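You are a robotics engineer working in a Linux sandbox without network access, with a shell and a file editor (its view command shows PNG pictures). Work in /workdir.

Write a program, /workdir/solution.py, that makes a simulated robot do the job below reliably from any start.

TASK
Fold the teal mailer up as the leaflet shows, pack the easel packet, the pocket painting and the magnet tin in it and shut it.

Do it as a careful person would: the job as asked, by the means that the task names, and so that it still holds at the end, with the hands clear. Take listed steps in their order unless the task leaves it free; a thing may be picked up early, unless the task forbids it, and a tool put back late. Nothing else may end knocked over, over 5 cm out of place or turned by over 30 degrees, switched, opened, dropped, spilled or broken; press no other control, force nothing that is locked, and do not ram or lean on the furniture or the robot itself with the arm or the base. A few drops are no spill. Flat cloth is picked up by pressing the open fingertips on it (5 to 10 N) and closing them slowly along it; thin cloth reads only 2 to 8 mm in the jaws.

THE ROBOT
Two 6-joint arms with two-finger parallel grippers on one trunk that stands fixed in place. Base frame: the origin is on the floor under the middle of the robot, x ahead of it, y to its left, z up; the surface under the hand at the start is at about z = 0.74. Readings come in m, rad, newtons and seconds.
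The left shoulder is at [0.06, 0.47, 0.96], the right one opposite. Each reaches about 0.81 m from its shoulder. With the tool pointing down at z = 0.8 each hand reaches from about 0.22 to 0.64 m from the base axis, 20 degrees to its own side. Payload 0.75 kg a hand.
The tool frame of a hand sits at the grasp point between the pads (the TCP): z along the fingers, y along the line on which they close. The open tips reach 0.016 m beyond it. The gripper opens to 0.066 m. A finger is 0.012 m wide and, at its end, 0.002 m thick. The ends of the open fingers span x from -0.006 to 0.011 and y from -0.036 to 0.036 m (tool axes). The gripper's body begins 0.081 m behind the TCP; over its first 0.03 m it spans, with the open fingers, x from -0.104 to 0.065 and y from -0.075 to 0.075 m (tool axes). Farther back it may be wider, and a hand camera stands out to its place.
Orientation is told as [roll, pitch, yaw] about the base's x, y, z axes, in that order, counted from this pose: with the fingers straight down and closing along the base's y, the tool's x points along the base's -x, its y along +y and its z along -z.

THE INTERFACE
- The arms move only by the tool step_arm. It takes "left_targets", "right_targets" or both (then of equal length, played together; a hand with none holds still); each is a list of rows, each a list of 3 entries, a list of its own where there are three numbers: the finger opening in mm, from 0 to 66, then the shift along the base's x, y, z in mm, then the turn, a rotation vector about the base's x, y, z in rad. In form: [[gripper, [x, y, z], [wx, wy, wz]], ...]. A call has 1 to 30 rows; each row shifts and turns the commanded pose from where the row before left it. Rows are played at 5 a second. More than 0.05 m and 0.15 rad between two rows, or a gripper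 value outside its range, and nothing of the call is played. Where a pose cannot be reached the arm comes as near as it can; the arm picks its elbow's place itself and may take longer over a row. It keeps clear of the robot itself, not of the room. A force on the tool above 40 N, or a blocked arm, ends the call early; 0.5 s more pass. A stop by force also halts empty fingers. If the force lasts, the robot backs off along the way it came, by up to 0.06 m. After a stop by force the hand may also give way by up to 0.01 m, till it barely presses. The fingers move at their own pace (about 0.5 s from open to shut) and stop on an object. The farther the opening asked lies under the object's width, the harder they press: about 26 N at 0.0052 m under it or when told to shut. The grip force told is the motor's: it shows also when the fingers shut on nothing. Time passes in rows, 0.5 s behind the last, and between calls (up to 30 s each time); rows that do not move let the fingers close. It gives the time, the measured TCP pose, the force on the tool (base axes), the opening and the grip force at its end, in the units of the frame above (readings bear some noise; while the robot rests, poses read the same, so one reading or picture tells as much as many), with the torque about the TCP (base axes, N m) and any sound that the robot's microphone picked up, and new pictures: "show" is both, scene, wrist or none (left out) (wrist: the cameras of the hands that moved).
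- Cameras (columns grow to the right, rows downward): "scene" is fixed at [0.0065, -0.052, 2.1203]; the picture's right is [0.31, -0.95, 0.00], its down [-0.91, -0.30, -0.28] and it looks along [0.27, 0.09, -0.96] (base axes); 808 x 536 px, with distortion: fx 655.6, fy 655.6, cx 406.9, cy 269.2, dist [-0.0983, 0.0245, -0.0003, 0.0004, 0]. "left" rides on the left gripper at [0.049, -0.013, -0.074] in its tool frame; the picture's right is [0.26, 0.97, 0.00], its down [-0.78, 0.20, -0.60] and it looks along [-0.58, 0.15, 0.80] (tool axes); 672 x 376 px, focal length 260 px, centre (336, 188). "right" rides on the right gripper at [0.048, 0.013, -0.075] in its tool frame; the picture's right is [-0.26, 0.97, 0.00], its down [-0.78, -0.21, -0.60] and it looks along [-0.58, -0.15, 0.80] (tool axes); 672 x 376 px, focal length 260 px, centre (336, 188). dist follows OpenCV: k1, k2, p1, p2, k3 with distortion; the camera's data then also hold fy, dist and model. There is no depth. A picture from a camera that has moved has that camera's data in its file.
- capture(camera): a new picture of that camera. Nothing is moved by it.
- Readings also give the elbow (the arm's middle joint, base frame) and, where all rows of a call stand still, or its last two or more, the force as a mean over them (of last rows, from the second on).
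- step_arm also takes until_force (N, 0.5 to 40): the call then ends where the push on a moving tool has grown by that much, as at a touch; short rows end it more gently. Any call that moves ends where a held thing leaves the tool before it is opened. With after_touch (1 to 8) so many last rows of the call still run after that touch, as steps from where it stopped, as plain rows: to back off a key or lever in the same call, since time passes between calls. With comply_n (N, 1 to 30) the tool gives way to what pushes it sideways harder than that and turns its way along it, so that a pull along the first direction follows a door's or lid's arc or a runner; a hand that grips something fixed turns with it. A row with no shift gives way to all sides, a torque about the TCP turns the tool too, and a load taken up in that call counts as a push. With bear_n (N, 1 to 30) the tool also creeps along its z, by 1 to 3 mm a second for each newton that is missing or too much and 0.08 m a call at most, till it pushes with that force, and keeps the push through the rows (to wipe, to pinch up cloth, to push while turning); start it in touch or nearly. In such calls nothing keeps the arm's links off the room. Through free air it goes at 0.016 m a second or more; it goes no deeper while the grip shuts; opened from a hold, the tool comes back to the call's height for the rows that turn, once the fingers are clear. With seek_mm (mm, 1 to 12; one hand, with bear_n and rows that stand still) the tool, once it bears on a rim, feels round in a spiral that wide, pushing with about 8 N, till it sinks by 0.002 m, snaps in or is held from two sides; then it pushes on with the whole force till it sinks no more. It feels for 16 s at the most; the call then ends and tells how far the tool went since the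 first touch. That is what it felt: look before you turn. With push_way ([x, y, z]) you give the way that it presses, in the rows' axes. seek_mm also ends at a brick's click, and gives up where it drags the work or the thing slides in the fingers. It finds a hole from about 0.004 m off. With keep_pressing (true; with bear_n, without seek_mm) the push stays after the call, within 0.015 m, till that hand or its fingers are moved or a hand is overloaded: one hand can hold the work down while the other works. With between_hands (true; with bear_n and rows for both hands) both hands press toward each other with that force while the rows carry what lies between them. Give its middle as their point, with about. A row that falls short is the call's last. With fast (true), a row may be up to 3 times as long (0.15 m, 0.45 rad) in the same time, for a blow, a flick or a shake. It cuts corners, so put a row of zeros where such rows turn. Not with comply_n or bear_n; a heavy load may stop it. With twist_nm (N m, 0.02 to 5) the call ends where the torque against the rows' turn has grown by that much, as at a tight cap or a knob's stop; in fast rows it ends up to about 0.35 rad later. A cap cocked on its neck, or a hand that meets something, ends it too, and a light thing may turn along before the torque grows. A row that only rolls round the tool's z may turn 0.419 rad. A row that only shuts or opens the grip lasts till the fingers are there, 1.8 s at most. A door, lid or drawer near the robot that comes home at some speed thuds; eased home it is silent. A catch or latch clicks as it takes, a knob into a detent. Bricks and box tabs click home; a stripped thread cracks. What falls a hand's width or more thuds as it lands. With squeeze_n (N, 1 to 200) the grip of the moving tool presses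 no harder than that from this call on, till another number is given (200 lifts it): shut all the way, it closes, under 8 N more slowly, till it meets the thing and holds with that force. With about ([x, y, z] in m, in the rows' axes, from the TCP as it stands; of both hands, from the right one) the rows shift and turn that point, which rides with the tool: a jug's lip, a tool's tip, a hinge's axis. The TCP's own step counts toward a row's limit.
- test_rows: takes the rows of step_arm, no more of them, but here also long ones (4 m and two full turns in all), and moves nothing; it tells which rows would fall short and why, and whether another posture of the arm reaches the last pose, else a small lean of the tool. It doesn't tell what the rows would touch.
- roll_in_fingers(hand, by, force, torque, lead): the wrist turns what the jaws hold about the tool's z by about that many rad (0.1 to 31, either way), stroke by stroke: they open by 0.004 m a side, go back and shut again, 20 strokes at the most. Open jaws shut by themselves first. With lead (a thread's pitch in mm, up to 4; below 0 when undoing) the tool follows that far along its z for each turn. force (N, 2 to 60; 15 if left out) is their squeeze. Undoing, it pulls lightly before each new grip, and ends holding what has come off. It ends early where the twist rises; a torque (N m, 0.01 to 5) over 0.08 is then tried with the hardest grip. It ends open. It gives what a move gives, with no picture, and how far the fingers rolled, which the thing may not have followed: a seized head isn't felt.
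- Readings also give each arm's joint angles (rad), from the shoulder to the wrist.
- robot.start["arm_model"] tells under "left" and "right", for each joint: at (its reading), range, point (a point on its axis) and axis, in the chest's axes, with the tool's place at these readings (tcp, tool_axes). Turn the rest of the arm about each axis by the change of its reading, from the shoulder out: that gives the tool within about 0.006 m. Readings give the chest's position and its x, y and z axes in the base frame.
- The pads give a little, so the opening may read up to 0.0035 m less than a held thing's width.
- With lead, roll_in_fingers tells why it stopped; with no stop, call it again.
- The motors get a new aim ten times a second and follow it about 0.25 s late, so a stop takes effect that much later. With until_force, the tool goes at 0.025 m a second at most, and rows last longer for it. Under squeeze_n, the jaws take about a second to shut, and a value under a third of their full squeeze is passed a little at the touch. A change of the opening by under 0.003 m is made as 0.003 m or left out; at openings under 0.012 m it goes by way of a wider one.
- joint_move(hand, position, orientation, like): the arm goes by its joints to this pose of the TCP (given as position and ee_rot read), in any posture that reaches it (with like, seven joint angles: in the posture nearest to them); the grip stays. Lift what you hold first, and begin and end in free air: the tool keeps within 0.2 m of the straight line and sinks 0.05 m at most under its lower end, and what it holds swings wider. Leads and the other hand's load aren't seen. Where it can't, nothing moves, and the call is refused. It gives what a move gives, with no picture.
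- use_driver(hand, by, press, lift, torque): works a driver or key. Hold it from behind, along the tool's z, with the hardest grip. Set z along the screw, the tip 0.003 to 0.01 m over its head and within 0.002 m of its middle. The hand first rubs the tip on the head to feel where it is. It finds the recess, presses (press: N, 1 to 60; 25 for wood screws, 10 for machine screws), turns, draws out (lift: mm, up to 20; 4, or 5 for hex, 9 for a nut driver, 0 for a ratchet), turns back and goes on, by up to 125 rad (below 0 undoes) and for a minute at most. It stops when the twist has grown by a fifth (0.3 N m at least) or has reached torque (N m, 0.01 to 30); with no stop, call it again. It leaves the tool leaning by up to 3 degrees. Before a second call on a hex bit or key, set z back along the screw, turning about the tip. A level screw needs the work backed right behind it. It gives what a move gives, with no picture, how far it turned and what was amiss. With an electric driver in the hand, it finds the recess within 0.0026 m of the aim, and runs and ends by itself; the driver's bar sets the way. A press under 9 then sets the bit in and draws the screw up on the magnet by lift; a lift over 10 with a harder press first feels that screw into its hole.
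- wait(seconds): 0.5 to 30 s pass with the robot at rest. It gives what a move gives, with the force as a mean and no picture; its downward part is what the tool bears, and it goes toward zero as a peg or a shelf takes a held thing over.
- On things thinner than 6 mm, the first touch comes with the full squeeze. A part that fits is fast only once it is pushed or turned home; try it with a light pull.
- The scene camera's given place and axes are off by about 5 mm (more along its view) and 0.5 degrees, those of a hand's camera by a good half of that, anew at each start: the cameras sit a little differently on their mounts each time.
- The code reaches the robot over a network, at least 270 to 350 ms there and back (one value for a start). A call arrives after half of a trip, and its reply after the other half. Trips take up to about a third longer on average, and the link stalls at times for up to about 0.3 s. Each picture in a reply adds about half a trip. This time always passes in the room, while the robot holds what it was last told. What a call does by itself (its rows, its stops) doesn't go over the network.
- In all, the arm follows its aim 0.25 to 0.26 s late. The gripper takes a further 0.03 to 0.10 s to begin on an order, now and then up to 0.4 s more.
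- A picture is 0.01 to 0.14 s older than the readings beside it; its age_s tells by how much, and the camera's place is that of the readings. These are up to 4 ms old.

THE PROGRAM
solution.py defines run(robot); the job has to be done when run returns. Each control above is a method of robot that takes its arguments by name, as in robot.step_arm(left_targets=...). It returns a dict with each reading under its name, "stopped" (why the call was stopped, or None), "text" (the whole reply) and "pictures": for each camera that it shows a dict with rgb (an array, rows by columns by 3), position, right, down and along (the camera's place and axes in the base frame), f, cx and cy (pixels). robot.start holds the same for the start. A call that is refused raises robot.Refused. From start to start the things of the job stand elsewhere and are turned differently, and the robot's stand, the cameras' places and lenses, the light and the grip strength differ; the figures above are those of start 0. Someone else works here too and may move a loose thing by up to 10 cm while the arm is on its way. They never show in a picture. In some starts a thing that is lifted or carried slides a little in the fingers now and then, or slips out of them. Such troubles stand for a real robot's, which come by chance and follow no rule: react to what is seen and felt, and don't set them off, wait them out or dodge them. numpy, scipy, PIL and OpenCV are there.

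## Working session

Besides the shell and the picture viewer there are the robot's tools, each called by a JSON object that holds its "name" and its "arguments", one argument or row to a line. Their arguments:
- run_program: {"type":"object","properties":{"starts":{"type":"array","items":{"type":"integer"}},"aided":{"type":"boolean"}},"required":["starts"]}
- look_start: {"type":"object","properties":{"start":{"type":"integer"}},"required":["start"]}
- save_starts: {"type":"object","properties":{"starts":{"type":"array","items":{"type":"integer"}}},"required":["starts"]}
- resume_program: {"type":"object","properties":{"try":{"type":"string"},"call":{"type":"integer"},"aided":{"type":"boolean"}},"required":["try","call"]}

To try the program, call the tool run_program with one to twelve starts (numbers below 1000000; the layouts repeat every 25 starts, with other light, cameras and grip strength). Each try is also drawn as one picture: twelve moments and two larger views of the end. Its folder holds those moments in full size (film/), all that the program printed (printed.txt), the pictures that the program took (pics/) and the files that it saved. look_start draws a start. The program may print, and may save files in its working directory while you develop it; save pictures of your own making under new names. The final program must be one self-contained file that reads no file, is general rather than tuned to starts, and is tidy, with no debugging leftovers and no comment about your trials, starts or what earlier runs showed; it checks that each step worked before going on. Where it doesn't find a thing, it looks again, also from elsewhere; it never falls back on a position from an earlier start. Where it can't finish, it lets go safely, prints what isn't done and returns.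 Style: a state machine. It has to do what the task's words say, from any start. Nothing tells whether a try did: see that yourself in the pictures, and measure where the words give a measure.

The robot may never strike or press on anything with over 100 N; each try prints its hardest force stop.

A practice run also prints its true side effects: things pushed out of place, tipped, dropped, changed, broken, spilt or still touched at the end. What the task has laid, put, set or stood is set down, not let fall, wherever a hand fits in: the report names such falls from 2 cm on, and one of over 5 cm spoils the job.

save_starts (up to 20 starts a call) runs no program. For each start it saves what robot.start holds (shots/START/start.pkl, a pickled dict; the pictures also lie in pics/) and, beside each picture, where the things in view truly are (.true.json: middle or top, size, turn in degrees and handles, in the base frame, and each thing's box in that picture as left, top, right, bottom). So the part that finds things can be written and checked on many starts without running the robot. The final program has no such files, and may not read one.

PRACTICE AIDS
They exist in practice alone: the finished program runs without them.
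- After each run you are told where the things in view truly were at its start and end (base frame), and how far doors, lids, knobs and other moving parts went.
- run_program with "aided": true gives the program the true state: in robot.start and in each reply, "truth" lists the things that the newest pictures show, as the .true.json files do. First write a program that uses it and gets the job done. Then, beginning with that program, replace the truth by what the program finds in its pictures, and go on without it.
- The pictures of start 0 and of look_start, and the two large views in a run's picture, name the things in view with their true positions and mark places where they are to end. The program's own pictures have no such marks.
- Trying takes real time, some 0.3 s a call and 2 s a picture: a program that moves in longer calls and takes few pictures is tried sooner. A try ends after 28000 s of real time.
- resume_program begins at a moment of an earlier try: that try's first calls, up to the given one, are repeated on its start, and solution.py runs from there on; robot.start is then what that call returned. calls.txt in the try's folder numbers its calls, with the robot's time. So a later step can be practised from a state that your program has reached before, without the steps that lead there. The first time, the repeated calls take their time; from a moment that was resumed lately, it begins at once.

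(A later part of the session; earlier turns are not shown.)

{"name": "run_program", "arguments": {
  "starts": [42,43,46,47,48,50,52,54,56,57,58,62],
  "aided": true
}}

```text
start 42: the program ran to its end; ended at 967 s after 340 calls; force stops 0; side effects: none; picture: runs/065_start42/film.png
truly, at the start (base frame, m): teal mailer middle [0.38, 0.126, 0.75], turned -88.0 degrees; easel packet middle [0.431, -0.226, 0.757], turned -136.0 degrees; teal mailer inside top [0.384, 0.126, 0.752], turned -88.0 degrees; pocket painting middle [0.559, 0.343, 0.757], turned 85.0 degrees; magnet tin middle [0.576, 0.463, 0.757], turned -72.0 degrees; teal mailer right front ear middle [0.297, 0.015, 0.75], turned to -0.0 degrees (shut 90.0, open 0.0); teal mailer left inner wall middle [0.375, 0.324, 0.75], turned to 0.0 degrees (shut 90.0, open 0.0); teal mailer left wall top middle [0.376, 0.287, 0.75], turned to 0.0 degrees (shut 90.0, open 0.0); teal mailer right outer wall middle [0.384, 0.003, 0.75], turned to -0.0 degrees (shut 90.0, open 0.0); teal mailer right wall top middle [0.385, -0.035, 0.75], turned to -0.0 degrees (shut 90.0, open 0.0); teal mailer left outer wall middle [0.377, 0.249, 0.75], turned to -0.0 degrees (shut 90.0, open 0.0); teal mailer right inner wall middle [0.386, -0.072, 0.75], turned to 0.0 degrees (shut 90.0, open 0.0); teal mailer front wall middle [0.292, 0.123, 0.75], turned to 0.0 degrees (shut 90.0, open 0.0); teal mailer left back ear middle [0.464, 0.237, 0.75], turned to 0.0 degrees (shut 90.0, open 0.0); teal mailer left front ear middle [0.29, 0.232, 0.75], turned to -0.0 degrees (shut 90.0, open 0.0); teal mailer right back ear middle [0.471, 0.019, 0.75], turned to 0.0 degrees (shut 90.0, open 0.0)
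truly, at the end (base frame, m): teal mailer middle [0.373, -0.011, 0.75], turned -86.0 degrees; easel packet middle [0.502, -0.218, 0.757], turned -90.0 degrees; pocket painting middle [0.598, 0.428, 0.757], turned 85.0 degrees; magnet tin middle [0.378, -0.011, 0.76], turned 112.0 degrees; teal mailer right lid wing middle [0.435, -0.109, 0.872], turned to 0.0 degrees (shut 90.0, open 0.0); teal mailer right wall top middle [0.379, -0.096, 0.82], turned to 86.1 degrees (shut 90.0, open 0.0); teal mailer right outer wall middle [0.379, -0.099, 0.785], turned to 89.6 degrees (shut 90.0, open 0.0); teal mailer lid middle [0.429, -0.007, 0.872], turned to -0.4 degrees (shut 90.0, open 0.0); teal mailer tuck flap middle [0.43, -0.007, 0.955], turned to -0.0 degrees (shut 90.0, open 0.0); teal mailer front wall middle [0.319, -0.015, 0.785], turned to 89.4 degrees (shut 90.0, open 0.0); teal mailer back wall middle [0.427, -0.007, 0.785], turned to 89.3 degrees (shut 90.0, open 0.0); teal mailer left wall top middle [0.367, 0.074, 0.819], turned to 92.1 degrees (shut 90.0, open 0.0); teal mailer left inner wall middle [0.367, 0.07, 0.785], turned to 87.3 degrees (shut 90.0, open 0.0); teal mailer left back ear middle [0.397, 0.076, 0.784], turned to 89.5 degrees (shut 90.0, open 0.0); teal mailer left lid wing middle [0.422, 0.095, 0.872], turned to 0.0 degrees (shut 90.0, open 0.0); packing board middle [0.462, 0.128, 0.744], turned -88.0 degrees
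truly, parts that move: teal mailer right front ear turns from 90 (shut) to 0 (open) degrees: -0 at the start, -22.3 to 166.1 on the way, 89.7 at the end; teal mailer left inner wall turns from 90 (shut) to 0 (open) degrees: 0 at the start, 0 to 106.3 on the way, 87.3 at the end; teal mailer left wall top turns from 90 (shut) to 0 (open) degrees: 0 at the start, 0 to 99.1 on the way, 92.1 at the end; teal mailer right outer wall turns from 90 (shut) to 0 (open) degrees: -0 at the start, -0 to 90.6 on the way, 89.6 at the end; teal mailer right wall top turns from 90 (shut) to 0 (open) degrees: -0 at the start, -0 to 98.4 on the way, 86.1 at the end; teal mailer left outer wall turns from 90 (shut) to 0 (open) degrees: -0 at the start, -0 to 90.5 on the way, 89.6 at the end; teal mailer right inner wall turns from 90 (shut) to 0 (open) degrees: 0 at the start, 0 to 105.4 on the way, 93.3 at the end; teal mailer front wall turns from 90 (shut) to 0 (open) degrees: 0 at the start, 0 to 144.6 on the way, 89.4 at the end
                                                                                                                                                                                                                                                                                                                                                                                                                                                                                                                                                                                                                                                                                                                                                                                                                                                                                                                                                                                                                                                                                                                                                                                                                                                                                                                                                                                                                        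                                                                                                                                                                                                                                                                                                                                                                                                                                                                                                                                                                                                                                                                                                                                                                                                                                                                                                                                                                                                                                                                                                                                                                          .

start 43: the program ran to its end; ended at 1145 s after 407 calls; force stops 0; side effects: none; picture: runs/065_start43/film.png
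truly, at the start (base frame, m): teal mailer middle [0.333, 0.124, 0.75], turned -91.0 degrees; easel packet middle [0.365, -0.226, 0.757], turned 85.0 degrees; teal mailer inside top [0.337, 0.124, 0.752], turned -91.0 degrees; pocket painting middle [0.424, 0.435, 0.757], turned 103.0 degrees; magnet tin middle [0.527, 0.445, 0.757], turned 87.0 degrees; teal mailer right outer wall middle [0.331, 0.001, 0.75], turned to 0.0 degrees (shut 90.0, open 0.0); teal mailer right wall top middle [0.33, -0.037, 0.75], turned to -0.0 degrees (shut 90.0, open 0.0); teal mailer right back ear middle [0.418, 0.014, 0.75], turned to 0.0 degrees (shut 90.0, open 0.0); teal mailer right inner wall middle [0.33, -0.074, 0.75], turned to -0.0 degrees (shut 90.0, open 0.0); teal mailer right front ear middle [0.244, 0.017, 0.75], turned to -0.0 degrees (shut 90.0, open 0.0); teal mailer back wall middle [0.422, 0.122, 0.75], turned to -0.0 degrees (shut 90.0, open 0.0); packing board middle [0.413, 0.123, 0.744], turned -91.0 degrees; teal mailer front wall middle [0.245, 0.126, 0.75], turned to 0.0 degrees (shut 90.0, open 0.0); teal mailer right lid wing middle [0.507, 0.018, 0.75], turned to 0.0 degrees (shut 90.0, open 0.0); teal mailer lid middle [0.509, 0.121, 0.75], turned to -0.0 degrees (shut 90.0, open 0.0); teal mailer left inner wall middle [0.337, 0.322, 0.75], turned to -0.0 degrees (shut 90.0, open 0.0)
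truly, at the end (base frame, m): teal mailer right wall top middle [0.375, -0.099, 0.82], turned to 87.7 degrees (shut 90.0, open 0.0); teal mailer left wall top middle [0.367, 0.072, 0.82], turned to 85.1 degrees (shut 90.0, open 0.0); teal mailer right lid wing middle [0.377, -0.091, 0.792], turned to 89.2 degrees (shut 90.0, open 0.0); teal mailer right outer wall middle [0.375, -0.102, 0.785], turned to 89.6 degrees (shut 90.0, open 0.0); teal mailer right inner wall middle [0.375, -0.095, 0.786], turned to 91.7 degrees (shut 90.0, open 0.0); teal mailer left lid wing middle [0.369, 0.064, 0.792], turned to 89.2 degrees (shut 90.0, open 0.0); teal mailer left outer wall middle [0.367, 0.075, 0.785], turned to 89.6 degrees (shut 90.0, open 0.0); teal mailer left inner wall middle [0.367, 0.068, 0.786], turned to 94.3 degrees (shut 90.0, open 0.0); teal mailer lid middle [0.372, -0.013, 0.817], turned to 91.5 degrees (shut 90.0, open 0.0); packing board middle [0.415, 0.122, 0.744], turned -91.0 degrees; teal mailer front wall middle [0.317, -0.016, 0.785], turned to 89.3 degrees (shut 90.0, open 0.0); teal mailer tuck flap middle [0.32, -0.016, 0.784], turned to 88.1 degrees (shut 90.0, open 0.0); teal mailer back wall middle [0.425, -0.011, 0.785], turned to 91.0 degrees (shut 90.0, open 0.0)
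truly, parts that move: teal mailer right outer wall turns from 90 (shut) to 0 (open) degrees: 0 at the start, 0 to 90.5 on the way, 89.6 at the end; teal mailer right wall top turns from 90 (shut) to 0 (open) degrees: -0 at the start, -0 to 98.2 on the way, 87.7 at the end; teal mailer right back ear turns from 90 (shut) to 0 (open) degrees: 0 at the start, 0 to 156.4 on the way, 89.5 at the end; teal mailer right inner wall turns from 90 (shut) to 0 (open) degrees: -0 at the start, -0 to 106.5 on the way, 91.7 at the end; teal mailer right front ear turns from 90 (shut) to 0 (open) degrees: -0 at the start, -22.9 to 164.3 on the way, 89.5 at the end; teal mailer back wall turns from 90 (shut) to 0 (open) degrees: -0 at the start, -0 to 91.1 on the way, 91 at the end; teal mailer front wall turns from 90 (shut) to 0 (open) degrees: 0 at the start, 0 to 144.9 on the way, 89.3 at the end; teal mailer right lid wing turns from 90 (shut) to 0 (open) degrees: 0 at the start, 0 to 151.7 on the way, 89.2 at the end
                                                                                                                                                                                                                                                                                                                                                                                                                                                                                                                                                                                                                                                                                                                                                                                                                                                                                                                                                                                                                                                                                                                                                                                                                                                                                                                                                                                                                               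                                                                                                                                                                                                                                                                                                                                                                                                                                                                                                                                                                                                                                                                                                                                                                                                                                                                                                                                                                                                                                                                                                                                                                   .

start 46: the program ran to its end; ended at 138 s after 48 calls; force stops 0; side effects: none; picture: runs/065_start46/film.png
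truly, at the start (base frame, m): teal mailer middle [0.287, 0.128, 0.75], turned -90.0 degrees; easel packet middle [0.396, -0.192, 0.757], turned -176.0 degrees; teal mailer inside top [0.291, 0.128, 0.752], turned -90.0 degrees; pocket painting middle [0.319, 0.44, 0.757], turned 84.0 degrees; magnet tin middle [0.504, 0.391, 0.757], turned -64.0 degrees; teal mailer right back ear middle [0.374, 0.019, 0.75], turned to 0.0 degrees (shut 90.0, open 0.0); teal mailer right outer wall middle [0.287, 0.005, 0.75], turned to 0.0 degrees (shut 90.0, open 0.0); teal mailer right wall top middle [0.287, -0.033, 0.75], turned to -0.0 degrees (shut 90.0, open 0.0); teal mailer right inner wall middle [0.286, -0.07, 0.75], turned to -0.0 degrees (shut 90.0, open 0.0); teal mailer right lid wing middle [0.462, 0.024, 0.75], turned to 0.0 degrees (shut 90.0, open 0.0); teal mailer back wall middle [0.376, 0.127, 0.75], turned to -0.0 degrees (shut 90.0, open 0.0); packing board middle [0.367, 0.128, 0.744], turned -90.0 degrees; teal mailer right front ear middle [0.2, 0.02, 0.75], turned to -0.0 degrees (shut 90.0, open 0.0); teal mailer lid middle [0.463, 0.127, 0.75], turned to -0.0 degrees (shut 90.0, open 0.0); teal mailer left inner wall middle [0.289, 0.326, 0.75], turned to -0.0 degrees (shut 90.0, open 0.0); teal mailer left wall top middle [0.288, 0.289, 0.75], turned to -0.0 degrees (shut 90.0, open 0.0)
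truly, at the end (base frame, m): teal mailer middle [0.287, 0.128, 0.75], turned -90.0 degrees; easel packet middle [0.396, -0.192, 0.757], turned -176.0 degrees; teal mailer inside top [0.291, 0.128, 0.752], turned -90.0 degrees; pocket painting middle [0.319, 0.44, 0.757], turned 84.0 degrees; magnet tin middle [0.504, 0.391, 0.757], turned -64.0 degrees; teal mailer left wall top middle [0.288, 0.289, 0.75], turned to -0.0 degrees (shut 90.0, open 0.0); teal mailer left inner wall middle [0.289, 0.326, 0.75], turned to -0.0 degrees (shut 90.0, open 0.0); teal mailer left outer wall middle [0.288, 0.251, 0.75], turned to 0.0 degrees (shut 90.0, open 0.0); teal mailer left back ear middle [0.375, 0.236, 0.75], turned to 0.0 degrees (shut 90.0, open 0.0); teal mailer left front ear middle [0.201, 0.237, 0.75], turned to -0.0 degrees (shut 90.0, open 0.0); teal mailer left lid wing middle [0.463, 0.23, 0.75], turned to 0.0 degrees (shut 90.0, open 0.0); teal mailer back wall middle [0.376, 0.127, 0.75], turned to -0.0 degrees (shut 90.0, open 0.0); packing board middle [0.367, 0.128, 0.744], turned -90.0 degrees; teal mailer lid middle [0.463, 0.127, 0.75], turned to -0.0 degrees (shut 90.0, open 0.0); teal mailer front wall middle [0.199, 0.128, 0.75], turned to 0.0 degrees (shut 90.0, open 0.0); teal mailer right inner wall middle [0.286, -0.07, 0.75], turned to -0.0 degrees (shut 90.0, open 0.0)
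truly, parts that move: teal mailer right back ear turns from 90 (shut) to 0 (open) degrees: 0 at the start, 0 to 0 on the way, 0 at the end; teal mailer right outer wall turns from 90 (shut) to 0 (open) degrees: 0 at the start, 0 to 0 on the way, 0 at the end; teal mailer right wall top turns from 90 (shut) to 0 (open) degrees: -0 at the start, -0 to -0 on the way, -0 at the end; teal mailer right inner wall turns from 90 (shut) to 0 (open) degrees: -0 at the start, -0 to -0 on the way, -0 at the end; teal mailer right lid wing turns from 90 (shut) to 0 (open) degrees: 0 at the start, 0 to 0 on the way, 0 at the end; teal mailer back wall turns from 90 (shut) to 0 (open) degrees: -0 at the start, -0 to -0 on the way, -0 at the end; teal mailer right front ear turns from 90 (shut) to 0 (open) degrees: -0 at the start, -0 to -0 on the way, -0 at the end; teal mailer lid turns from 90 (shut) to 0 (open) degrees: -0 at the start, -0 to -0 on the way, -0 at the end
                                                                                                                                                                                                                                                                                                                                                                                                                                                                                                                                                                                                                                                                                                                                                                                                                                                                                                                                                                                                                                                                                                                                                                                                                                                                                                                                                                                                                                                                                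                                                                                                                                                                                                                                                                                                                                                                                                                                                                                                                                                                                                                                                                                                                                                                                                                                                                                                                                                                                                                                                                                                                  .

start 47: the program ran to its end; ended at 1193 s after 417 calls; force stops 0; side effects: none; picture: runs/065_start47/film.png
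truly, at the start (base frame, m): teal mailer middle [0.333, -0.018, 0.75], turned -89.0 degrees; easel packet middle [0.39, -0.38, 0.757], turned 93.0 degrees; teal mailer inside top [0.337, -0.018, 0.752], turned -89.0 degrees; pocket painting middle [0.418, 0.272, 0.757], turned -141.0 degrees; magnet tin middle [0.556, 0.252, 0.757], turned -159.0 degrees; teal mailer right wall top middle [0.335, -0.179, 0.75], turned to -0.0 degrees (shut 90.0, open 0.0); teal mailer right outer wall middle [0.334, -0.141, 0.75], turned to 0.0 degrees (shut 90.0, open 0.0); teal mailer right inner wall middle [0.335, -0.216, 0.75], turned to -0.0 degrees (shut 90.0, open 0.0); teal mailer right back ear middle [0.421, -0.126, 0.75], turned to 0.0 degrees (shut 90.0, open 0.0); teal mailer right front ear middle [0.247, -0.128, 0.75], turned to -0.0 degrees (shut 90.0, open 0.0); teal mailer right lid wing middle [0.509, -0.119, 0.75], turned to 0.0 degrees (shut 90.0, open 0.0); teal mailer left outer wall middle [0.332, 0.105, 0.75], turned to 0.0 degrees (shut 90.0, open 0.0); teal mailer left wall top middle [0.332, 0.143, 0.75], turned to -0.0 degrees (shut 90.0, open 0.0); teal mailer back wall middle [0.422, -0.017, 0.75], turned to -0.0 degrees (shut 90.0, open 0.0); teal mailer left inner wall middle [0.331, 0.18, 0.75], turned to -0.0 degrees (shut 90.0, open 0.0); packing board middle [0.413, -0.017, 0.744], turned -89.0 degrees
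truly, at the end (base frame, m): teal mailer left wall top middle [0.356, 0.071, 0.819], turned to 93.9 degrees (shut 90.0, open 0.0); teal mailer right wall top middle [0.368, -0.099, 0.82], turned to 85.5 degrees (shut 90.0, open 0.0); teal mailer left lid wing middle [0.359, 0.063, 0.792], turned to 89.1 degrees (shut 90.0, open 0.0); teal mailer left outer wall middle [0.356, 0.074, 0.785], turned to 89.6 degrees (shut 90.0, open 0.0); teal mailer right outer wall middle [0.368, -0.103, 0.785], turned to 89.6 degrees (shut 90.0, open 0.0); teal mailer right lid wing middle [0.369, -0.092, 0.792], turned to 89.2 degrees (shut 90.0, open 0.0); teal mailer left inner wall middle [0.357, 0.067, 0.785], turned to 85.5 degrees (shut 90.0, open 0.0); teal mailer right inner wall middle [0.368, -0.096, 0.786], turned to 93.9 degrees (shut 90.0, open 0.0); teal mailer lid middle [0.362, -0.014, 0.817], turned to 91.5 degrees (shut 90.0, open 0.0); teal mailer front wall middle [0.308, -0.018, 0.785], turned to 89.3 degrees (shut 90.0, open 0.0); teal mailer tuck flap middle [0.311, -0.018, 0.784], turned to 88.2 degrees (shut 90.0, open 0.0); teal mailer back wall middle [0.415, -0.011, 0.785], turned to 91.1 degrees (shut 90.0, open 0.0); packing board middle [0.415, -0.018, 0.744], turned -90.0 degrees
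truly, parts that move: teal mailer right wall top turns from 90 (shut) to 0 (open) degrees: -0 at the start, -0.3 to 98 on the way, 85.5 at the end; teal mailer right outer wall turns from 90 (shut) to 0 (open) degrees: 0 at the start, 0 to 90.5 on the way, 89.6 at the end; teal mailer right inner wall turns from 90 (shut) to 0 (open) degrees: -0 at the start, -0 to 105 on the way, 93.9 at the end; teal mailer right back ear turns from 90 (shut) to 0 (open) degrees: 0 at the start, 0 to 155.9 on the way, 89.5 at the end; teal mailer right front ear turns from 90 (shut) to 0 (open) degrees: -0 at the start, -23.9 to 166.2 on the way, 89.5 at the end; teal mailer right lid wing turns from 90 (shut) to 0 (open) degrees: 0 at the start, 0 to 144.7 on the way, 89.2 at the end; teal mailer left outer wall turns from 90 (shut) to 0 (open) degrees: 0 at the start, 0 to 90.4 on the way, 89.6 at the end; teal mailer left wall top turns from 90 (shut) to 0 (open) degrees: -0 at the start, -0 to 99.4 on the way, 93.9 at the end
                                                                                                                                                                                                                                                                                                                                                                                                                                                                                                                                                                                                                                                                                                                                                                                                                                                                                                                                                                                                                                                                                                                                                                                                                                                                                                                                                                                                                       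                                                                                                                                                                                                                                                                                                                                                                                                                                                                                                                                                                                                                                                                                                                                                                                                                                                                                                                                                                                                                                                                                                                                                                           .

start 48: the program ran to its end; ended at 1192 s after 428 calls; force stops 0; side effects: none; picture: runs/065_start48/film.png
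truly, at the start (base frame, m): teal mailer middle [0.331, -0.027, 0.75], turned -89.0 degrees; easel packet middle [0.471, -0.211, 0.757], turned 177.0 degrees; teal mailer inside top [0.335, -0.027, 0.752], turned -89.0 degrees; pocket painting middle [0.498, 0.194, 0.757], turned -139.0 degrees; magnet tin middle [0.348, 0.276, 0.757], turned 57.0 degrees; teal mailer left inner wall middle [0.329, 0.172, 0.75], turned to -0.0 degrees (shut 90.0, open 0.0); teal mailer left wall top middle [0.33, 0.134, 0.75], turned to -0.0 degrees (shut 90.0, open 0.0); teal mailer left outer wall middle [0.33, 0.096, 0.75], turned to 0.0 degrees (shut 90.0, open 0.0); teal mailer left back ear middle [0.417, 0.083, 0.75], turned to 0.0 degrees (shut 90.0, open 0.0); teal mailer right outer wall middle [0.332, -0.15, 0.75], turned to 0.0 degrees (shut 90.0, open 0.0); teal mailer left front ear middle [0.243, 0.081, 0.75], turned to -0.0 degrees (shut 90.0, open 0.0); teal mailer right wall top middle [0.333, -0.187, 0.75], turned to -0.0 degrees (shut 90.0, open 0.0); teal mailer right front ear middle [0.245, -0.136, 0.75], turned to -0.0 degrees (shut 90.0, open 0.0); teal mailer right back ear middle [0.419, -0.135, 0.75], turned to 0.0 degrees (shut 90.0, open 0.0); teal mailer front wall middle [0.243, -0.027, 0.75], turned to 0.0 degrees (shut 90.0, open 0.0); teal mailer back wall middle [0.42, -0.026, 0.75], turned to -0.0 degrees (shut 90.0, open 0.0)
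truly, at the end (base frame, m): teal mailer right wall top middle [0.372, -0.109, 0.82], turned to 85.7 degrees (shut 90.0, open 0.0); teal mailer left wall top middle [0.356, 0.061, 0.819], turned to 91.6 degrees (shut 90.0, open 0.0); teal mailer right lid wing middle [0.373, -0.101, 0.792], turned to 89.2 degrees (shut 90.0, open 0.0); teal mailer right outer wall middle [0.372, -0.112, 0.785], turned to 89.6 degrees (shut 90.0, open 0.0); teal mailer left lid wing middle [0.359, 0.053, 0.792], turned to 89.2 degrees (shut 90.0, open 0.0); teal mailer left outer wall middle [0.356, 0.064, 0.785], turned to 89.6 degrees (shut 90.0, open 0.0); teal mailer right inner wall middle [0.372, -0.105, 0.786], turned to 93.7 degrees (shut 90.0, open 0.0); teal mailer left inner wall middle [0.357, 0.057, 0.785], turned to 87.8 degrees (shut 90.0, open 0.0); teal mailer lid middle [0.365, -0.024, 0.817], turned to 91.5 degrees (shut 90.0, open 0.0); teal mailer front wall middle [0.31, -0.029, 0.785], turned to 89.3 degrees (shut 90.0, open 0.0); teal mailer tuck flap middle [0.313, -0.028, 0.784], turned to 88.2 degrees (shut 90.0, open 0.0); teal mailer back wall middle [0.417, -0.019, 0.785], turned to 91.1 degrees (shut 90.0, open 0.0); packing board middle [0.413, -0.026, 0.744], turned -89.0 degrees
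truly, parts that move: teal mailer left inner wall turns from 90 (shut) to 0 (open) degrees: -0 at the start, -0 to 105.9 on the way, 87.8 at the end; teal mailer left wall top turns from 90 (shut) to 0 (open) degrees: -0 at the start, -0 to 99.4 on the way, 91.6 at the end; teal mailer left outer wall turns from 90 (shut) to 0 (open) degrees: 0 at the start, 0 to 90.5 on the way, 89.6 at the end; teal mailer left back ear turns from 90 (shut) to 0 (open) degrees: 0 at the start, 0 to 155.7 on the way, 89.5 at the end; teal mailer right outer wall turns from 90 (shut) to 0 (open) degrees: 0 at the start, 0 to 90.6 on the way, 89.6 at the end; teal mailer left front ear turns from 90 (shut) to 0 (open) degrees: -0 at the start, -23.3 to 164.4 on the way, 89.5 at the end; teal mailer right wall top turns from 90 (shut) to 0 (open) degrees: -0 at the start, -0 to 98.8 on the way, 85.7 at the end; teal mailer right front ear turns from 90 (shut) to 0 (open) degrees: -0 at the start, -23.3 to 166 on the way, 89.5 at the end
                                                                                                                                                                                                                                                                                                                                                                                                                                                                                                                                                                                                                                                                                                                                                                                                                                                                                                                                                                                                                                                                                                                                                                                                                                                                                                                                                                                                                    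                                                                                                                                                                                                                                                                                                                                                                                                                                                                                                                                                                                                                                                                                                                                                                                                                                                                                                                                                                                                                                                                                                                                                                              .

start 50: the program ran to its end; ended at 1155 s after 420 calls; force stops 0; side effects: none; picture: runs/065_start50/film.png
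truly, at the start (base frame, m): teal mailer middle [0.282, 0.1, 0.75], turned -90.0 degrees; easel packet middle [0.411, -0.252, 0.757], turned 24.0 degrees; teal mailer inside top [0.286, 0.1, 0.752], turned -90.0 degrees; pocket painting middle [0.386, 0.446, 0.757], turned -135.0 degrees; magnet tin middle [0.514, 0.294, 0.757], turned -47.0 degrees; teal mailer right back ear middle [0.369, -0.01, 0.75], turned to 0.0 degrees (shut 90.0, open 0.0); teal mailer right outer wall middle [0.282, -0.023, 0.75], turned to 0.0 degrees (shut 90.0, open 0.0); teal mailer back wall middle [0.371, 0.099, 0.75], turned to -0.0 degrees (shut 90.0, open 0.0); teal mailer right wall top middle [0.282, -0.061, 0.75], turned to -0.0 degrees (shut 90.0, open 0.0); packing board middle [0.362, 0.099, 0.744], turned -90.0 degrees; teal mailer right lid wing middle [0.457, -0.004, 0.75], turned to 0.0 degrees (shut 90.0, open 0.0); teal mailer right inner wall middle [0.281, -0.098, 0.75], turned to -0.0 degrees (shut 90.0, open 0.0); teal mailer lid middle [0.458, 0.099, 0.75], turned to -0.0 degrees (shut 90.0, open 0.0); teal mailer right front ear middle [0.195, -0.009, 0.75], turned to -0.0 degrees (shut 90.0, open 0.0); teal mailer front wall middle [0.194, 0.1, 0.75], turned to 0.0 degrees (shut 90.0, open 0.0); teal mailer left back ear middle [0.37, 0.208, 0.75], turned to 0.0 degrees (shut 90.0, open 0.0)
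truly, at the end (base frame, m): teal mailer right wall top middle [0.375, -0.089, 0.82], turned to 89.0 degrees (shut 90.0, open 0.0); teal mailer left wall top middle [0.359, 0.08, 0.819], turned to 91.2 degrees (shut 90.0, open 0.0); teal mailer right lid wing middle [0.376, -0.081, 0.792], turned to 89.2 degrees (shut 90.0, open 0.0); teal mailer right outer wall middle [0.376, -0.093, 0.785], turned to 89.6 degrees (shut 90.0, open 0.0); teal mailer right inner wall middle [0.375, -0.086, 0.786], turned to 90.4 degrees (shut 90.0, open 0.0); teal mailer left lid wing middle [0.361, 0.073, 0.792], turned to 89.2 degrees (shut 90.0, open 0.0); teal mailer left outer wall middle [0.359, 0.084, 0.785], turned to 89.6 degrees (shut 90.0, open 0.0); teal mailer left inner wall middle [0.359, 0.076, 0.785], turned to 88.2 degrees (shut 90.0, open 0.0); teal mailer lid middle [0.367, -0.004, 0.817], turned to 91.5 degrees (shut 90.0, open 0.0); packing board middle [0.363, 0.099, 0.744], turned -90.0 degrees; teal mailer front wall middle [0.313, -0.01, 0.785], turned to 89.3 degrees (shut 90.0, open 0.0); teal mailer tuck flap middle [0.316, -0.01, 0.784], turned to 88.2 degrees (shut 90.0, open 0.0); teal mailer back wall middle [0.42, 0.001, 0.785], turned to 91.1 degrees (shut 90.0, open 0.0); mailer leaflet middle [0.703, 0.022, 0.873], turned -90.0 degrees
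truly, parts that move: teal mailer right back ear turns from 90 (shut) to 0 (open) degrees: 0 at the start, 0 to 154.6 on the way, 89.5 at the end; teal mailer right outer wall turns from 90 (shut) to 0 (open) degrees: 0 at the start, 0 to 90.4 on the way, 89.6 at the end; teal mailer back wall turns from 90 (shut) to 0 (open) degrees: -0 at the start, -0.2 to 91.1 on the way, 91.1 at the end; teal mailer right wall top turns from 90 (shut) to 0 (open) degrees: -0 at the start, -0 to 93.1 on the way, 89 at the end; teal mailer right lid wing turns from 90 (shut) to 0 (open) degrees: 0 at the start, 0 to 153.8 on the way, 89.2 at the end; teal mailer right inner wall turns from 90 (shut) to 0 (open) degrees: -0 at the start, -0 to 105.2 on the way, 90.4 at the end; teal mailer lid turns from 90 (shut) to 0 (open) degrees: -0 at the start, -2 to 91.5 on the way, 91.5 at the end; teal mailer right front ear turns from 90 (shut) to 0 (open) degrees: -0 at the start, -14 to 164.3 on the way, 89.5 at the end
                                                                                                                                                                                                                                                                                                                                                                                                                                                                                                                                                                                                                                                                                                                                                                                                                                                                                                                                                                                                                                                                                                                                                                                                                                                                                                                                                                                                                                     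                                                                                                                                                                                                                                                                                                                                                                                                                                                                                                                                                                                                                                                                                                                                                                                                                                                                                                                                                                                                                                                                                                                                                             .

start 52: the program ran to its end; ended at 1131 s after 405 calls; force stops 0; side effects: none; picture: runs/065_start52/film.png
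truly, at the start (base frame, m): teal mailer middle [0.331, 0.046, 0.75], turned -90.0 degrees; easel packet middle [0.449, -0.26, 0.757], turned 28.0 degrees; teal mailer inside top [0.335, 0.046, 0.752], turned -90.0 degrees; pocket painting middle [0.519, 0.377, 0.757], turned -161.0 degrees; magnet tin middle [0.369, 0.356, 0.757], turned 152.0 degrees; teal mailer right outer wall middle [0.331, -0.077, 0.75], turned to 0.0 degrees (shut 90.0, open 0.0); teal mailer right wall top middle [0.331, -0.114, 0.75], turned to -0.0 degrees (shut 90.0, open 0.0); teal mailer right inner wall middle [0.331, -0.152, 0.75], turned to -0.0 degrees (shut 90.0, open 0.0); teal mailer right back ear middle [0.418, -0.063, 0.75], turned to 0.0 degrees (shut 90.0, open 0.0); teal mailer right front ear middle [0.244, -0.062, 0.75], turned to -0.0 degrees (shut 90.0, open 0.0); teal mailer left inner wall middle [0.332, 0.244, 0.75], turned to -0.0 degrees (shut 90.0, open 0.0); teal mailer back wall middle [0.42, 0.046, 0.75], turned to -0.0 degrees (shut 90.0, open 0.0); packing board middle [0.411, 0.046, 0.744], turned -90.0 degrees; teal mailer front wall middle [0.243, 0.047, 0.75], turned to 0.0 degrees (shut 90.0, open 0.0); teal mailer right lid wing middle [0.506, -0.057, 0.75], turned to 0.0 degrees (shut 90.0, open 0.0); teal mailer left wall top middle [0.332, 0.207, 0.75], turned to -0.0 degrees (shut 90.0, open 0.0)
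truly, at the end (base frame, m): teal mailer right wall top middle [0.372, -0.101, 0.82], turned to 88.1 degrees (shut 90.0, open 0.0); teal mailer left wall top middle [0.358, 0.069, 0.82], turned to 86.2 degrees (shut 90.0, open 0.0); teal mailer right lid wing middle [0.373, -0.093, 0.792], turned to 89.2 degrees (shut 90.0, open 0.0); teal mailer right outer wall middle [0.372, -0.104, 0.785], turned to 89.6 degrees (shut 90.0, open 0.0); teal mailer left lid wing middle [0.36, 0.061, 0.792], turned to 89.2 degrees (shut 90.0, open 0.0); teal mailer left outer wall middle [0.357, 0.072, 0.785], turned to 89.6 degrees (shut 90.0, open 0.0); teal mailer right inner wall middle [0.371, -0.097, 0.786], turned to 91.3 degrees (shut 90.0, open 0.0); teal mailer left inner wall middle [0.358, 0.065, 0.786], turned to 93.2 degrees (shut 90.0, open 0.0); teal mailer lid middle [0.365, -0.016, 0.817], turned to 91.5 degrees (shut 90.0, open 0.0); teal mailer front wall middle [0.31, -0.021, 0.785], turned to 89.3 degrees (shut 90.0, open 0.0); teal mailer tuck flap middle [0.313, -0.02, 0.784], turned to 88.2 degrees (shut 90.0, open 0.0); teal mailer back wall middle [0.418, -0.012, 0.785], turned to 91.1 degrees (shut 90.0, open 0.0); packing board middle [0.413, 0.046, 0.744], turned -90.0 degrees
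truly, parts that move: teal mailer right outer wall turns from 90 (shut) to 0 (open) degrees: 0 at the start, 0 to 90.5 on the way, 89.6 at the end; teal mailer right wall top turns from 90 (shut) to 0 (open) degrees: -0 at the start, -0 to 98.6 on the way, 88.1 at the end; teal mailer right inner wall turns from 90 (shut) to 0 (open) degrees: -0 at the start, -0 to 104.9 on the way, 91.3 at the end; teal mailer right back ear turns from 90 (shut) to 0 (open) degrees: 0 at the start, 0 to 155.8 on the way, 89.5 at the end; teal mailer right front ear turns from 90 (shut) to 0 (open) degrees: -0 at the start, -23.6 to 165.5 on the way, 89.5 at the end; teal mailer left inner wall turns from 90 (shut) to 0 (open) degrees: -0 at the start, -0 to 103.3 on the way, 93.2 at the end; teal mailer back wall turns from 90 (shut) to 0 (open) degrees: -0 at the start, -0 to 91.1 on the way, 91.1 at the end; teal mailer front wall turns from 90 (shut) to 0 (open) degrees: 0 at the start, 0 to 145.1 on the way, 89.3 at the end
                                                                                                                                                                                                                                                                                                                                                                                                                                                                                                                                                                                                                                                                                                                                                                                                                                                                                                                                                                                                                                                                                                                                                                                                                                                                                                                                                                                                                          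                                                                                                                                                                                                                                                                                                                                                                                                                                                                                                                                                                                                                                                                                                                                                                                                                                                                                                                                                                                                                                                                                                                                                                        .

start 54: the program ran to its end; ended at 1242 s after 446 calls; force stops 1, the hardest at 40 N; side effects: none; picture: runs/065_start54/film.png
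truly, at the start (base frame, m): teal mailer middle [0.272, 0.058, 0.75], turned -90.0 degrees; easel packet middle [0.423, -0.292, 0.757], turned 98.0 degrees; teal mailer inside top [0.276, 0.058, 0.752], turned -90.0 degrees; pocket painting middle [0.421, 0.414, 0.757], turned -57.0 degrees; magnet tin middle [0.473, 0.247, 0.757], turned 162.0 degrees; teal mailer right back ear middle [0.36, -0.05, 0.75], turned to 0.0 degrees (shut 90.0, open 0.0); teal mailer right outer wall middle [0.273, -0.065, 0.75], turned to -0.0 degrees (shut 90.0, open 0.0); teal mailer back wall middle [0.36, 0.059, 0.75], turned to -0.0 degrees (shut 90.0, open 0.0); teal mailer right wall top middle [0.273, -0.103, 0.75], turned to -0.0 degrees (shut 90.0, open 0.0); packing board middle [0.352, 0.059, 0.744], turned -90.0 degrees; teal mailer right lid wing middle [0.448, -0.043, 0.75], turned to 0.0 degrees (shut 90.0, open 0.0); teal mailer right inner wall middle [0.273, -0.14, 0.75], turned to 0.0 degrees (shut 90.0, open 0.0); teal mailer lid middle [0.447, 0.06, 0.75], turned to -0.0 degrees (shut 90.0, open 0.0); teal mailer front wall middle [0.183, 0.058, 0.75], turned to 0.0 degrees (shut 90.0, open 0.0); teal mailer left back ear middle [0.358, 0.168, 0.75], turned to 0.0 degrees (shut 90.0, open 0.0); teal mailer tuck flap middle [0.53, 0.06, 0.75], turned to -0.0 degrees (shut 90.0, open 0.0)
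truly, at the end (base frame, m): teal mailer middle [0.362, -0.018, 0.75], turned -86.0 degrees; teal mailer right wall top middle [0.368, -0.103, 0.82], turned to 85.5 degrees (shut 90.0, open 0.0); teal mailer left wall top middle [0.356, 0.067, 0.819], turned to 92.9 degrees (shut 90.0, open 0.0); teal mailer right lid wing middle [0.367, -0.094, 0.796], turned to 90.0 degrees (shut 90.0, open 0.0); teal mailer left lid wing middle [0.356, 0.06, 0.796], turned to 88.2 degrees (shut 90.0, open 0.0); teal mailer right outer wall middle [0.368, -0.106, 0.785], turned to 89.6 degrees (shut 90.0, open 0.0); teal mailer left outer wall middle [0.355, 0.071, 0.785], turned to 89.6 degrees (shut 90.0, open 0.0); teal mailer right inner wall middle [0.368, -0.099, 0.786], turned to 93.8 degrees (shut 90.0, open 0.0); teal mailer lid middle [0.362, -0.018, 0.821], turned to 87.2 degrees (shut 90.0, open 0.0); teal mailer tuck flap middle [0.31, -0.021, 0.792], turned to 92.3 degrees (shut 90.0, open 0.0); packing board middle [0.354, 0.058, 0.744], turned -89.0 degrees; teal mailer front wall middle [0.307, -0.022, 0.785], turned to 89.2 degrees (shut 90.0, open 0.0); teal mailer back wall middle [0.415, -0.014, 0.785], turned to 91.1 degrees (shut 90.0, open 0.0); mailer leaflet middle [0.708, 0.099, 0.873], turned -90.0 degrees
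truly, parts that move: teal mailer right back ear turns from 90 (shut) to 0 (open) degrees: 0 at the start, 0 to 156 on the way, 89.5 at the end; teal mailer right outer wall turns from 90 (shut) to 0 (open) degrees: -0 at the start, -0 to 90.5 on the way, 89.6 at the end; teal mailer back wall turns from 90 (shut) to 0 (open) degrees: -0 at the start, -0 to 91.1 on the way, 91.1 at the end; teal mailer right wall top turns from 90 (shut) to 0 (open) degrees: -0 at the start, -0 to 98.3 on the way, 85.5 at the end; teal mailer right lid wing turns from 90 (shut) to 0 (open) degrees: 0 at the start, 0 to 155 on the way, 90 at the end; teal mailer right inner wall turns from 90 (shut) to 0 (open) degrees: 0 at the start, 0 to 103.6 on the way, 93.8 at the end; teal mailer lid turns from 90 (shut) to 0 (open) degrees: -0 at the start, -1.8 to 88 on the way, 87.2 at the end; teal mailer front wall turns from 90 (shut) to 0 (open) degrees: 0 at the start, 0 to 144.5 on the way, 89.2 at the end
                                                                                                                                                                                                                                                                                                                                                                                                                                                                                                                                                                                                                                                                                                                                                                                                                                                                                                                                                                                                                                                                                                                                                                                                                                                                                                                                                                                                                                                   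                                                                                                                                                                                                                                                                                                                                                                                                                                                                                                                                                                                                                                                                                                                                                                                                                                                                                                                                                                                                                                                                                                                                               .

start 56: the program ran to its end; ended at 1358 s after 445 calls; force stops 0; side effects: none; picture: runs/065_start56/film.png
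truly, at the start (base frame, m): teal mailer middle [0.281, -0.047, 0.75], turned -89.0 degrees; easel packet middle [0.31, -0.363, 0.757], turned 64.0 degrees; teal mailer inside top [0.285, -0.047, 0.752], turned -89.0 degrees; pocket painting middle [0.347, 0.314, 0.757], turned -161.0 degrees; magnet tin middle [0.438, 0.247, 0.757], turned 168.0 degrees; teal mailer right back ear middle [0.369, -0.155, 0.75], turned to 0.0 degrees (shut 90.0, open 0.0); teal mailer right lid wing middle [0.457, -0.147, 0.75], turned to 0.0 degrees (shut 90.0, open 0.0); teal mailer right outer wall middle [0.283, -0.17, 0.75], turned to 0.0 degrees (shut 90.0, open 0.0); teal mailer right wall top middle [0.283, -0.208, 0.75], turned to -0.0 degrees (shut 90.0, open 0.0); teal mailer right inner wall middle [0.284, -0.246, 0.75], turned to -0.0 degrees (shut 90.0, open 0.0); teal mailer back wall middle [0.369, -0.046, 0.75], turned to -0.0 degrees (shut 90.0, open 0.0); teal mailer left wall top middle [0.278, 0.113, 0.75], turned to -0.0 degrees (shut 90.0, open 0.0); teal mailer left inner wall middle [0.277, 0.151, 0.75], turned to -0.0 degrees (shut 90.0, open 0.0); packing board middle [0.361, -0.046, 0.744], turned -89.0 degrees; teal mailer left back ear middle [0.366, 0.063, 0.75], turned to 0.0 degrees (shut 90.0, open 0.0); teal mailer left outer wall middle [0.279, 0.076, 0.75], turned to 0.0 degrees (shut 90.0, open 0.0)
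truly, at the end (base frame, m): teal mailer right wall top middle [0.357, -0.104, 0.82], turned to 86.1 degrees (shut 90.0, open 0.0); teal mailer left wall top middle [0.355, 0.067, 0.82], turned to 89.0 degrees (shut 90.0, open 0.0); teal mailer left lid wing middle [0.357, 0.059, 0.792], turned to 89.2 degrees (shut 90.0, open 0.0); teal mailer left outer wall middle [0.355, 0.07, 0.785], turned to 89.6 degrees (shut 90.0, open 0.0); teal mailer right lid wing middle [0.359, -0.096, 0.792], turned to 89.2 degrees (shut 90.0, open 0.0); teal mailer right outer wall middle [0.357, -0.107, 0.785], turned to 89.6 degrees (shut 90.0, open 0.0); teal mailer right inner wall middle [0.357, -0.1, 0.786], turned to 93.3 degrees (shut 90.0, open 0.0); teal mailer left inner wall middle [0.355, 0.063, 0.786], turned to 90.4 degrees (shut 90.0, open 0.0); teal mailer lid middle [0.356, -0.019, 0.817], turned to 91.4 degrees (shut 90.0, open 0.0); teal mailer front wall middle [0.301, -0.019, 0.785], turned to 89.3 degrees (shut 90.0, open 0.0); teal mailer tuck flap middle [0.304, -0.019, 0.784], turned to 88.2 degrees (shut 90.0, open 0.0); packing board middle [0.362, -0.046, 0.744], turned -89.0 degrees; teal mailer back wall middle [0.409, -0.018, 0.785], turned to 91.1 degrees (shut 90.0, open 0.0)
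truly, parts that move: teal mailer right back ear turns from 90 (shut) to 0 (open) degrees: 0 at the start, 0 to 157.6 on the way, 89.5 at the end; teal mailer right lid wing turns from 90 (shut) to 0 (open) degrees: 0 at the start, 0 to 149.5 on the way, 89.2 at the end; teal mailer right outer wall turns from 90 (shut) to 0 (open) degrees: 0 at the start, 0 to 90.9 on the way, 89.6 at the end; teal mailer right wall top turns from 90 (shut) to 0 (open) degrees: -0 at the start, -0.1 to 97.7 on the way, 86.1 at the end; teal mailer right inner wall turns from 90 (shut) to 0 (open) degrees: -0 at the start, -0 to 103 on the way, 93.3 at the end; teal mailer back wall turns from 90 (shut) to 0 (open) degrees: -0 at the start, -0 to 91.1 on the way, 91.1 at the end; teal mailer left wall top turns from 90 (shut) to 0 (open) degrees: -0 at the start, -0 to 98.3 on the way, 89 at the end; teal mailer left inner wall turns from 90 (shut) to 0 (open) degrees: -0 at the start, -0 to 104.8 on the way, 90.4 at the end
                                                                                                                                                                                                                                                                                                                                                                                                                                                                                                                                                                                                                                                                                                                                                                                                                                                                                                                                                                                                                                                                                                                                                                                                                                                                                                                                                                                                                              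                                                                                                                                                                                                                                                                                                                                                                                                                                                                                                                                                                                                                                                                                                                                                                                                                                                                                                                                                                                                                                                                                                                                                                    .

start 57: the program ran to its end; ended at 133 s after 41 calls; force stops 0; side effects: none; picture: runs/065_start57/film.png
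truly, at the start (base frame, m): teal mailer middle [0.335, -0.022, 0.75], turned -89.0 degrees; easel packet middle [0.507, -0.342, 0.757], turned 120.0 degrees; teal mailer inside top [0.339, -0.021, 0.752], turned -89.0 degrees; pocket painting middle [0.376, 0.3, 0.757], turned -100.0 degrees; magnet tin middle [0.545, 0.206, 0.757], turned 7.0 degrees; teal mailer left inner wall middle [0.331, 0.176, 0.75], turned to -0.0 degrees (shut 90.0, open 0.0); teal mailer left wall top middle [0.332, 0.139, 0.75], turned to -0.0 degrees (shut 90.0, open 0.0); teal mailer left outer wall middle [0.332, 0.101, 0.75], turned to 0.0 degrees (shut 90.0, open 0.0); teal mailer left back ear middle [0.42, 0.089, 0.75], turned to 0.0 degrees (shut 90.0, open 0.0); teal mailer right outer wall middle [0.337, -0.145, 0.75], turned to 0.0 degrees (shut 90.0, open 0.0); teal mailer left front ear middle [0.245, 0.086, 0.75], turned to -0.0 degrees (shut 90.0, open 0.0); teal mailer right wall top middle [0.338, -0.182, 0.75], turned to -0.0 degrees (shut 90.0, open 0.0); teal mailer left lid wing middle [0.508, 0.084, 0.75], turned to 0.0 degrees (shut 90.0, open 0.0); teal mailer right front ear middle [0.25, -0.132, 0.75], turned to -0.0 degrees (shut 90.0, open 0.0); teal mailer right inner wall middle [0.338, -0.22, 0.75], turned to -0.0 degrees (shut 90.0, open 0.0); teal mailer right back ear middle [0.424, -0.129, 0.75], turned to 0.0 degrees (shut 90.0, open 0.0)
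truly, at the end (base frame, m): teal mailer middle [0.335, -0.022, 0.75], turned -89.0 degrees; easel packet middle [0.507, -0.342, 0.757], turned 120.0 degrees; teal mailer inside top [0.339, -0.021, 0.752], turned -89.0 degrees; pocket painting middle [0.335, 0.269, 0.757], turned -100.0 degrees; magnet tin middle [0.545, 0.206, 0.757], turned 7.0 degrees; teal mailer left inner wall middle [0.331, 0.176, 0.75], turned to -0.0 degrees (shut 90.0, open 0.0); teal mailer left wall top middle [0.332, 0.139, 0.75], turned to -0.0 degrees (shut 90.0, open 0.0); teal mailer left outer wall middle [0.332, 0.101, 0.75], turned to 0.0 degrees (shut 90.0, open 0.0); teal mailer left back ear middle [0.42, 0.089, 0.75], turned to 0.0 degrees (shut 90.0, open 0.0); teal mailer right inner wall middle [0.338, -0.22, 0.75], turned to -0.0 degrees (shut 90.0, open 0.0); teal mailer right wall top middle [0.338, -0.182, 0.75], turned to -0.0 degrees (shut 90.0, open 0.0); teal mailer left front ear middle [0.245, 0.086, 0.75], turned to -0.0 degrees (shut 90.0, open 0.0); teal mailer right outer wall middle [0.337, -0.145, 0.75], turned to 0.0 degrees (shut 90.0, open 0.0); teal mailer right back ear middle [0.424, -0.129, 0.75], turned to 0.0 degrees (shut 90.0, open 0.0); teal mailer left lid wing middle [0.508, 0.084, 0.75], turned to 0.0 degrees (shut 90.0, open 0.0); teal mailer right lid wing middle [0.512, -0.121, 0.75], turned to 0.0 degrees (shut 90.0, open 0.0)
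truly, parts that move: teal mailer left inner wall turns from 90 (shut) to 0 (open) degrees: -0 at the start, -0 to -0 on the way, -0 at the end; teal mailer left wall top turns from 90 (shut) to 0 (open) degrees: -0 at the start, -0 to -0 on the way, -0 at the end; teal mailer left outer wall turns from 90 (shut) to 0 (open) degrees: 0 at the start, 0 to 0 on the way, 0 at the end; teal mailer left back ear turns from 90 (shut) to 0 (open) degrees: 0 at the start, 0 to 0 on the way, 0 at the end; teal mailer right outer wall turns from 90 (shut) to 0 (open) degrees: 0 at the start, 0 to 0 on the way, 0 at the end; teal mailer left front ear turns from 90 (shut) to 0 (open) degrees: -0 at the start, -0 to -0 on the way, -0 at the end; teal mailer right wall top turns from 90 (shut) to 0 (open) degrees: -0 at the start, -0 to -0 on the way, -0 at the end; teal mailer left lid wing turns from 90 (shut) to 0 (open) degrees: 0 at the start, 0 to 0 on the way, 0 at the end
                                                                                                                                                                                                                                                                                                                                                                                                                                                                                                                                                                                                                                                                                                                                                                                                                                                                                                                                                                                                                                                                                                                                                                                                                                                                                                                                                                                                                                                                        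                                                                                                                                                                                                                                                                                                                                                                                                                                                                                                                                                                                                                                                                                                                                                                                                                                                                                                                                                                                                                                                                                                                          .

start 58: the program ran to its end; ended at 1301 s after 444 calls; force stops 0; side effects: none; picture: runs/065_start58/film.png
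truly, at the start (base frame, m): teal mailer middle [0.273, 0.005, 0.75], turned -90.0 degrees; easel packet middle [0.348, -0.351, 0.757], turned -173.0 degrees; teal mailer inside top [0.277, 0.005, 0.752], turned -90.0 degrees; pocket painting middle [0.345, 0.352, 0.757], turned -26.0 degrees; magnet tin middle [0.501, 0.315, 0.757], turned 59.0 degrees; teal mailer right back ear middle [0.36, -0.104, 0.75], turned to 0.0 degrees (shut 90.0, open 0.0); teal mailer back wall middle [0.361, 0.005, 0.75], turned to -0.0 degrees (shut 90.0, open 0.0); teal mailer right outer wall middle [0.273, -0.118, 0.75], turned to 0.0 degrees (shut 90.0, open 0.0); packing board middle [0.353, 0.005, 0.744], turned -90.0 degrees; teal mailer right lid wing middle [0.448, -0.097, 0.75], turned to 0.0 degrees (shut 90.0, open 0.0); teal mailer right wall top middle [0.272, -0.155, 0.75], turned to -0.0 degrees (shut 90.0, open 0.0); teal mailer lid middle [0.448, 0.005, 0.75], turned to -0.0 degrees (shut 90.0, open 0.0); teal mailer right inner wall middle [0.272, -0.193, 0.75], turned to -0.0 degrees (shut 90.0, open 0.0); teal mailer right front ear middle [0.185, -0.103, 0.75], turned to -0.0 degrees (shut 90.0, open 0.0); teal mailer left inner wall middle [0.273, 0.204, 0.75], turned to -0.0 degrees (shut 90.0, open 0.0); teal mailer left wall top middle [0.273, 0.166, 0.75], turned to -0.0 degrees (shut 90.0, open 0.0)
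truly, at the end (base frame, m): teal mailer left wall top middle [0.362, 0.074, 0.82], turned to 86.3 degrees (shut 90.0, open 0.0); teal mailer right wall top middle [0.38, -0.096, 0.82], turned to 85.3 degrees (shut 90.0, open 0.0); teal mailer left lid wing middle [0.365, 0.066, 0.792], turned to 89.6 degrees (shut 90.0, open 0.0); teal mailer left outer wall middle [0.362, 0.077, 0.785], turned to 89.6 degrees (shut 90.0, open 0.0); teal mailer right lid wing middle [0.381, -0.088, 0.792], turned to 89.2 degrees (shut 90.0, open 0.0); teal mailer right outer wall middle [0.381, -0.099, 0.785], turned to 89.6 degrees (shut 90.0, open 0.0); teal mailer left inner wall middle [0.362, 0.07, 0.786], turned to 93.1 degrees (shut 90.0, open 0.0); teal mailer right inner wall middle [0.38, -0.092, 0.786], turned to 94.0 degrees (shut 90.0, open 0.0); teal mailer lid middle [0.371, -0.011, 0.817], turned to 91.4 degrees (shut 90.0, open 0.0); teal mailer front wall middle [0.317, -0.017, 0.785], turned to 89.3 degrees (shut 90.0, open 0.0); teal mailer tuck flap middle [0.32, -0.017, 0.784], turned to 88.2 degrees (shut 90.0, open 0.0); teal mailer back wall middle [0.424, -0.005, 0.785], turned to 91.1 degrees (shut 90.0, open 0.0); packing board middle [0.354, 0.005, 0.744], turned -90.0 degrees
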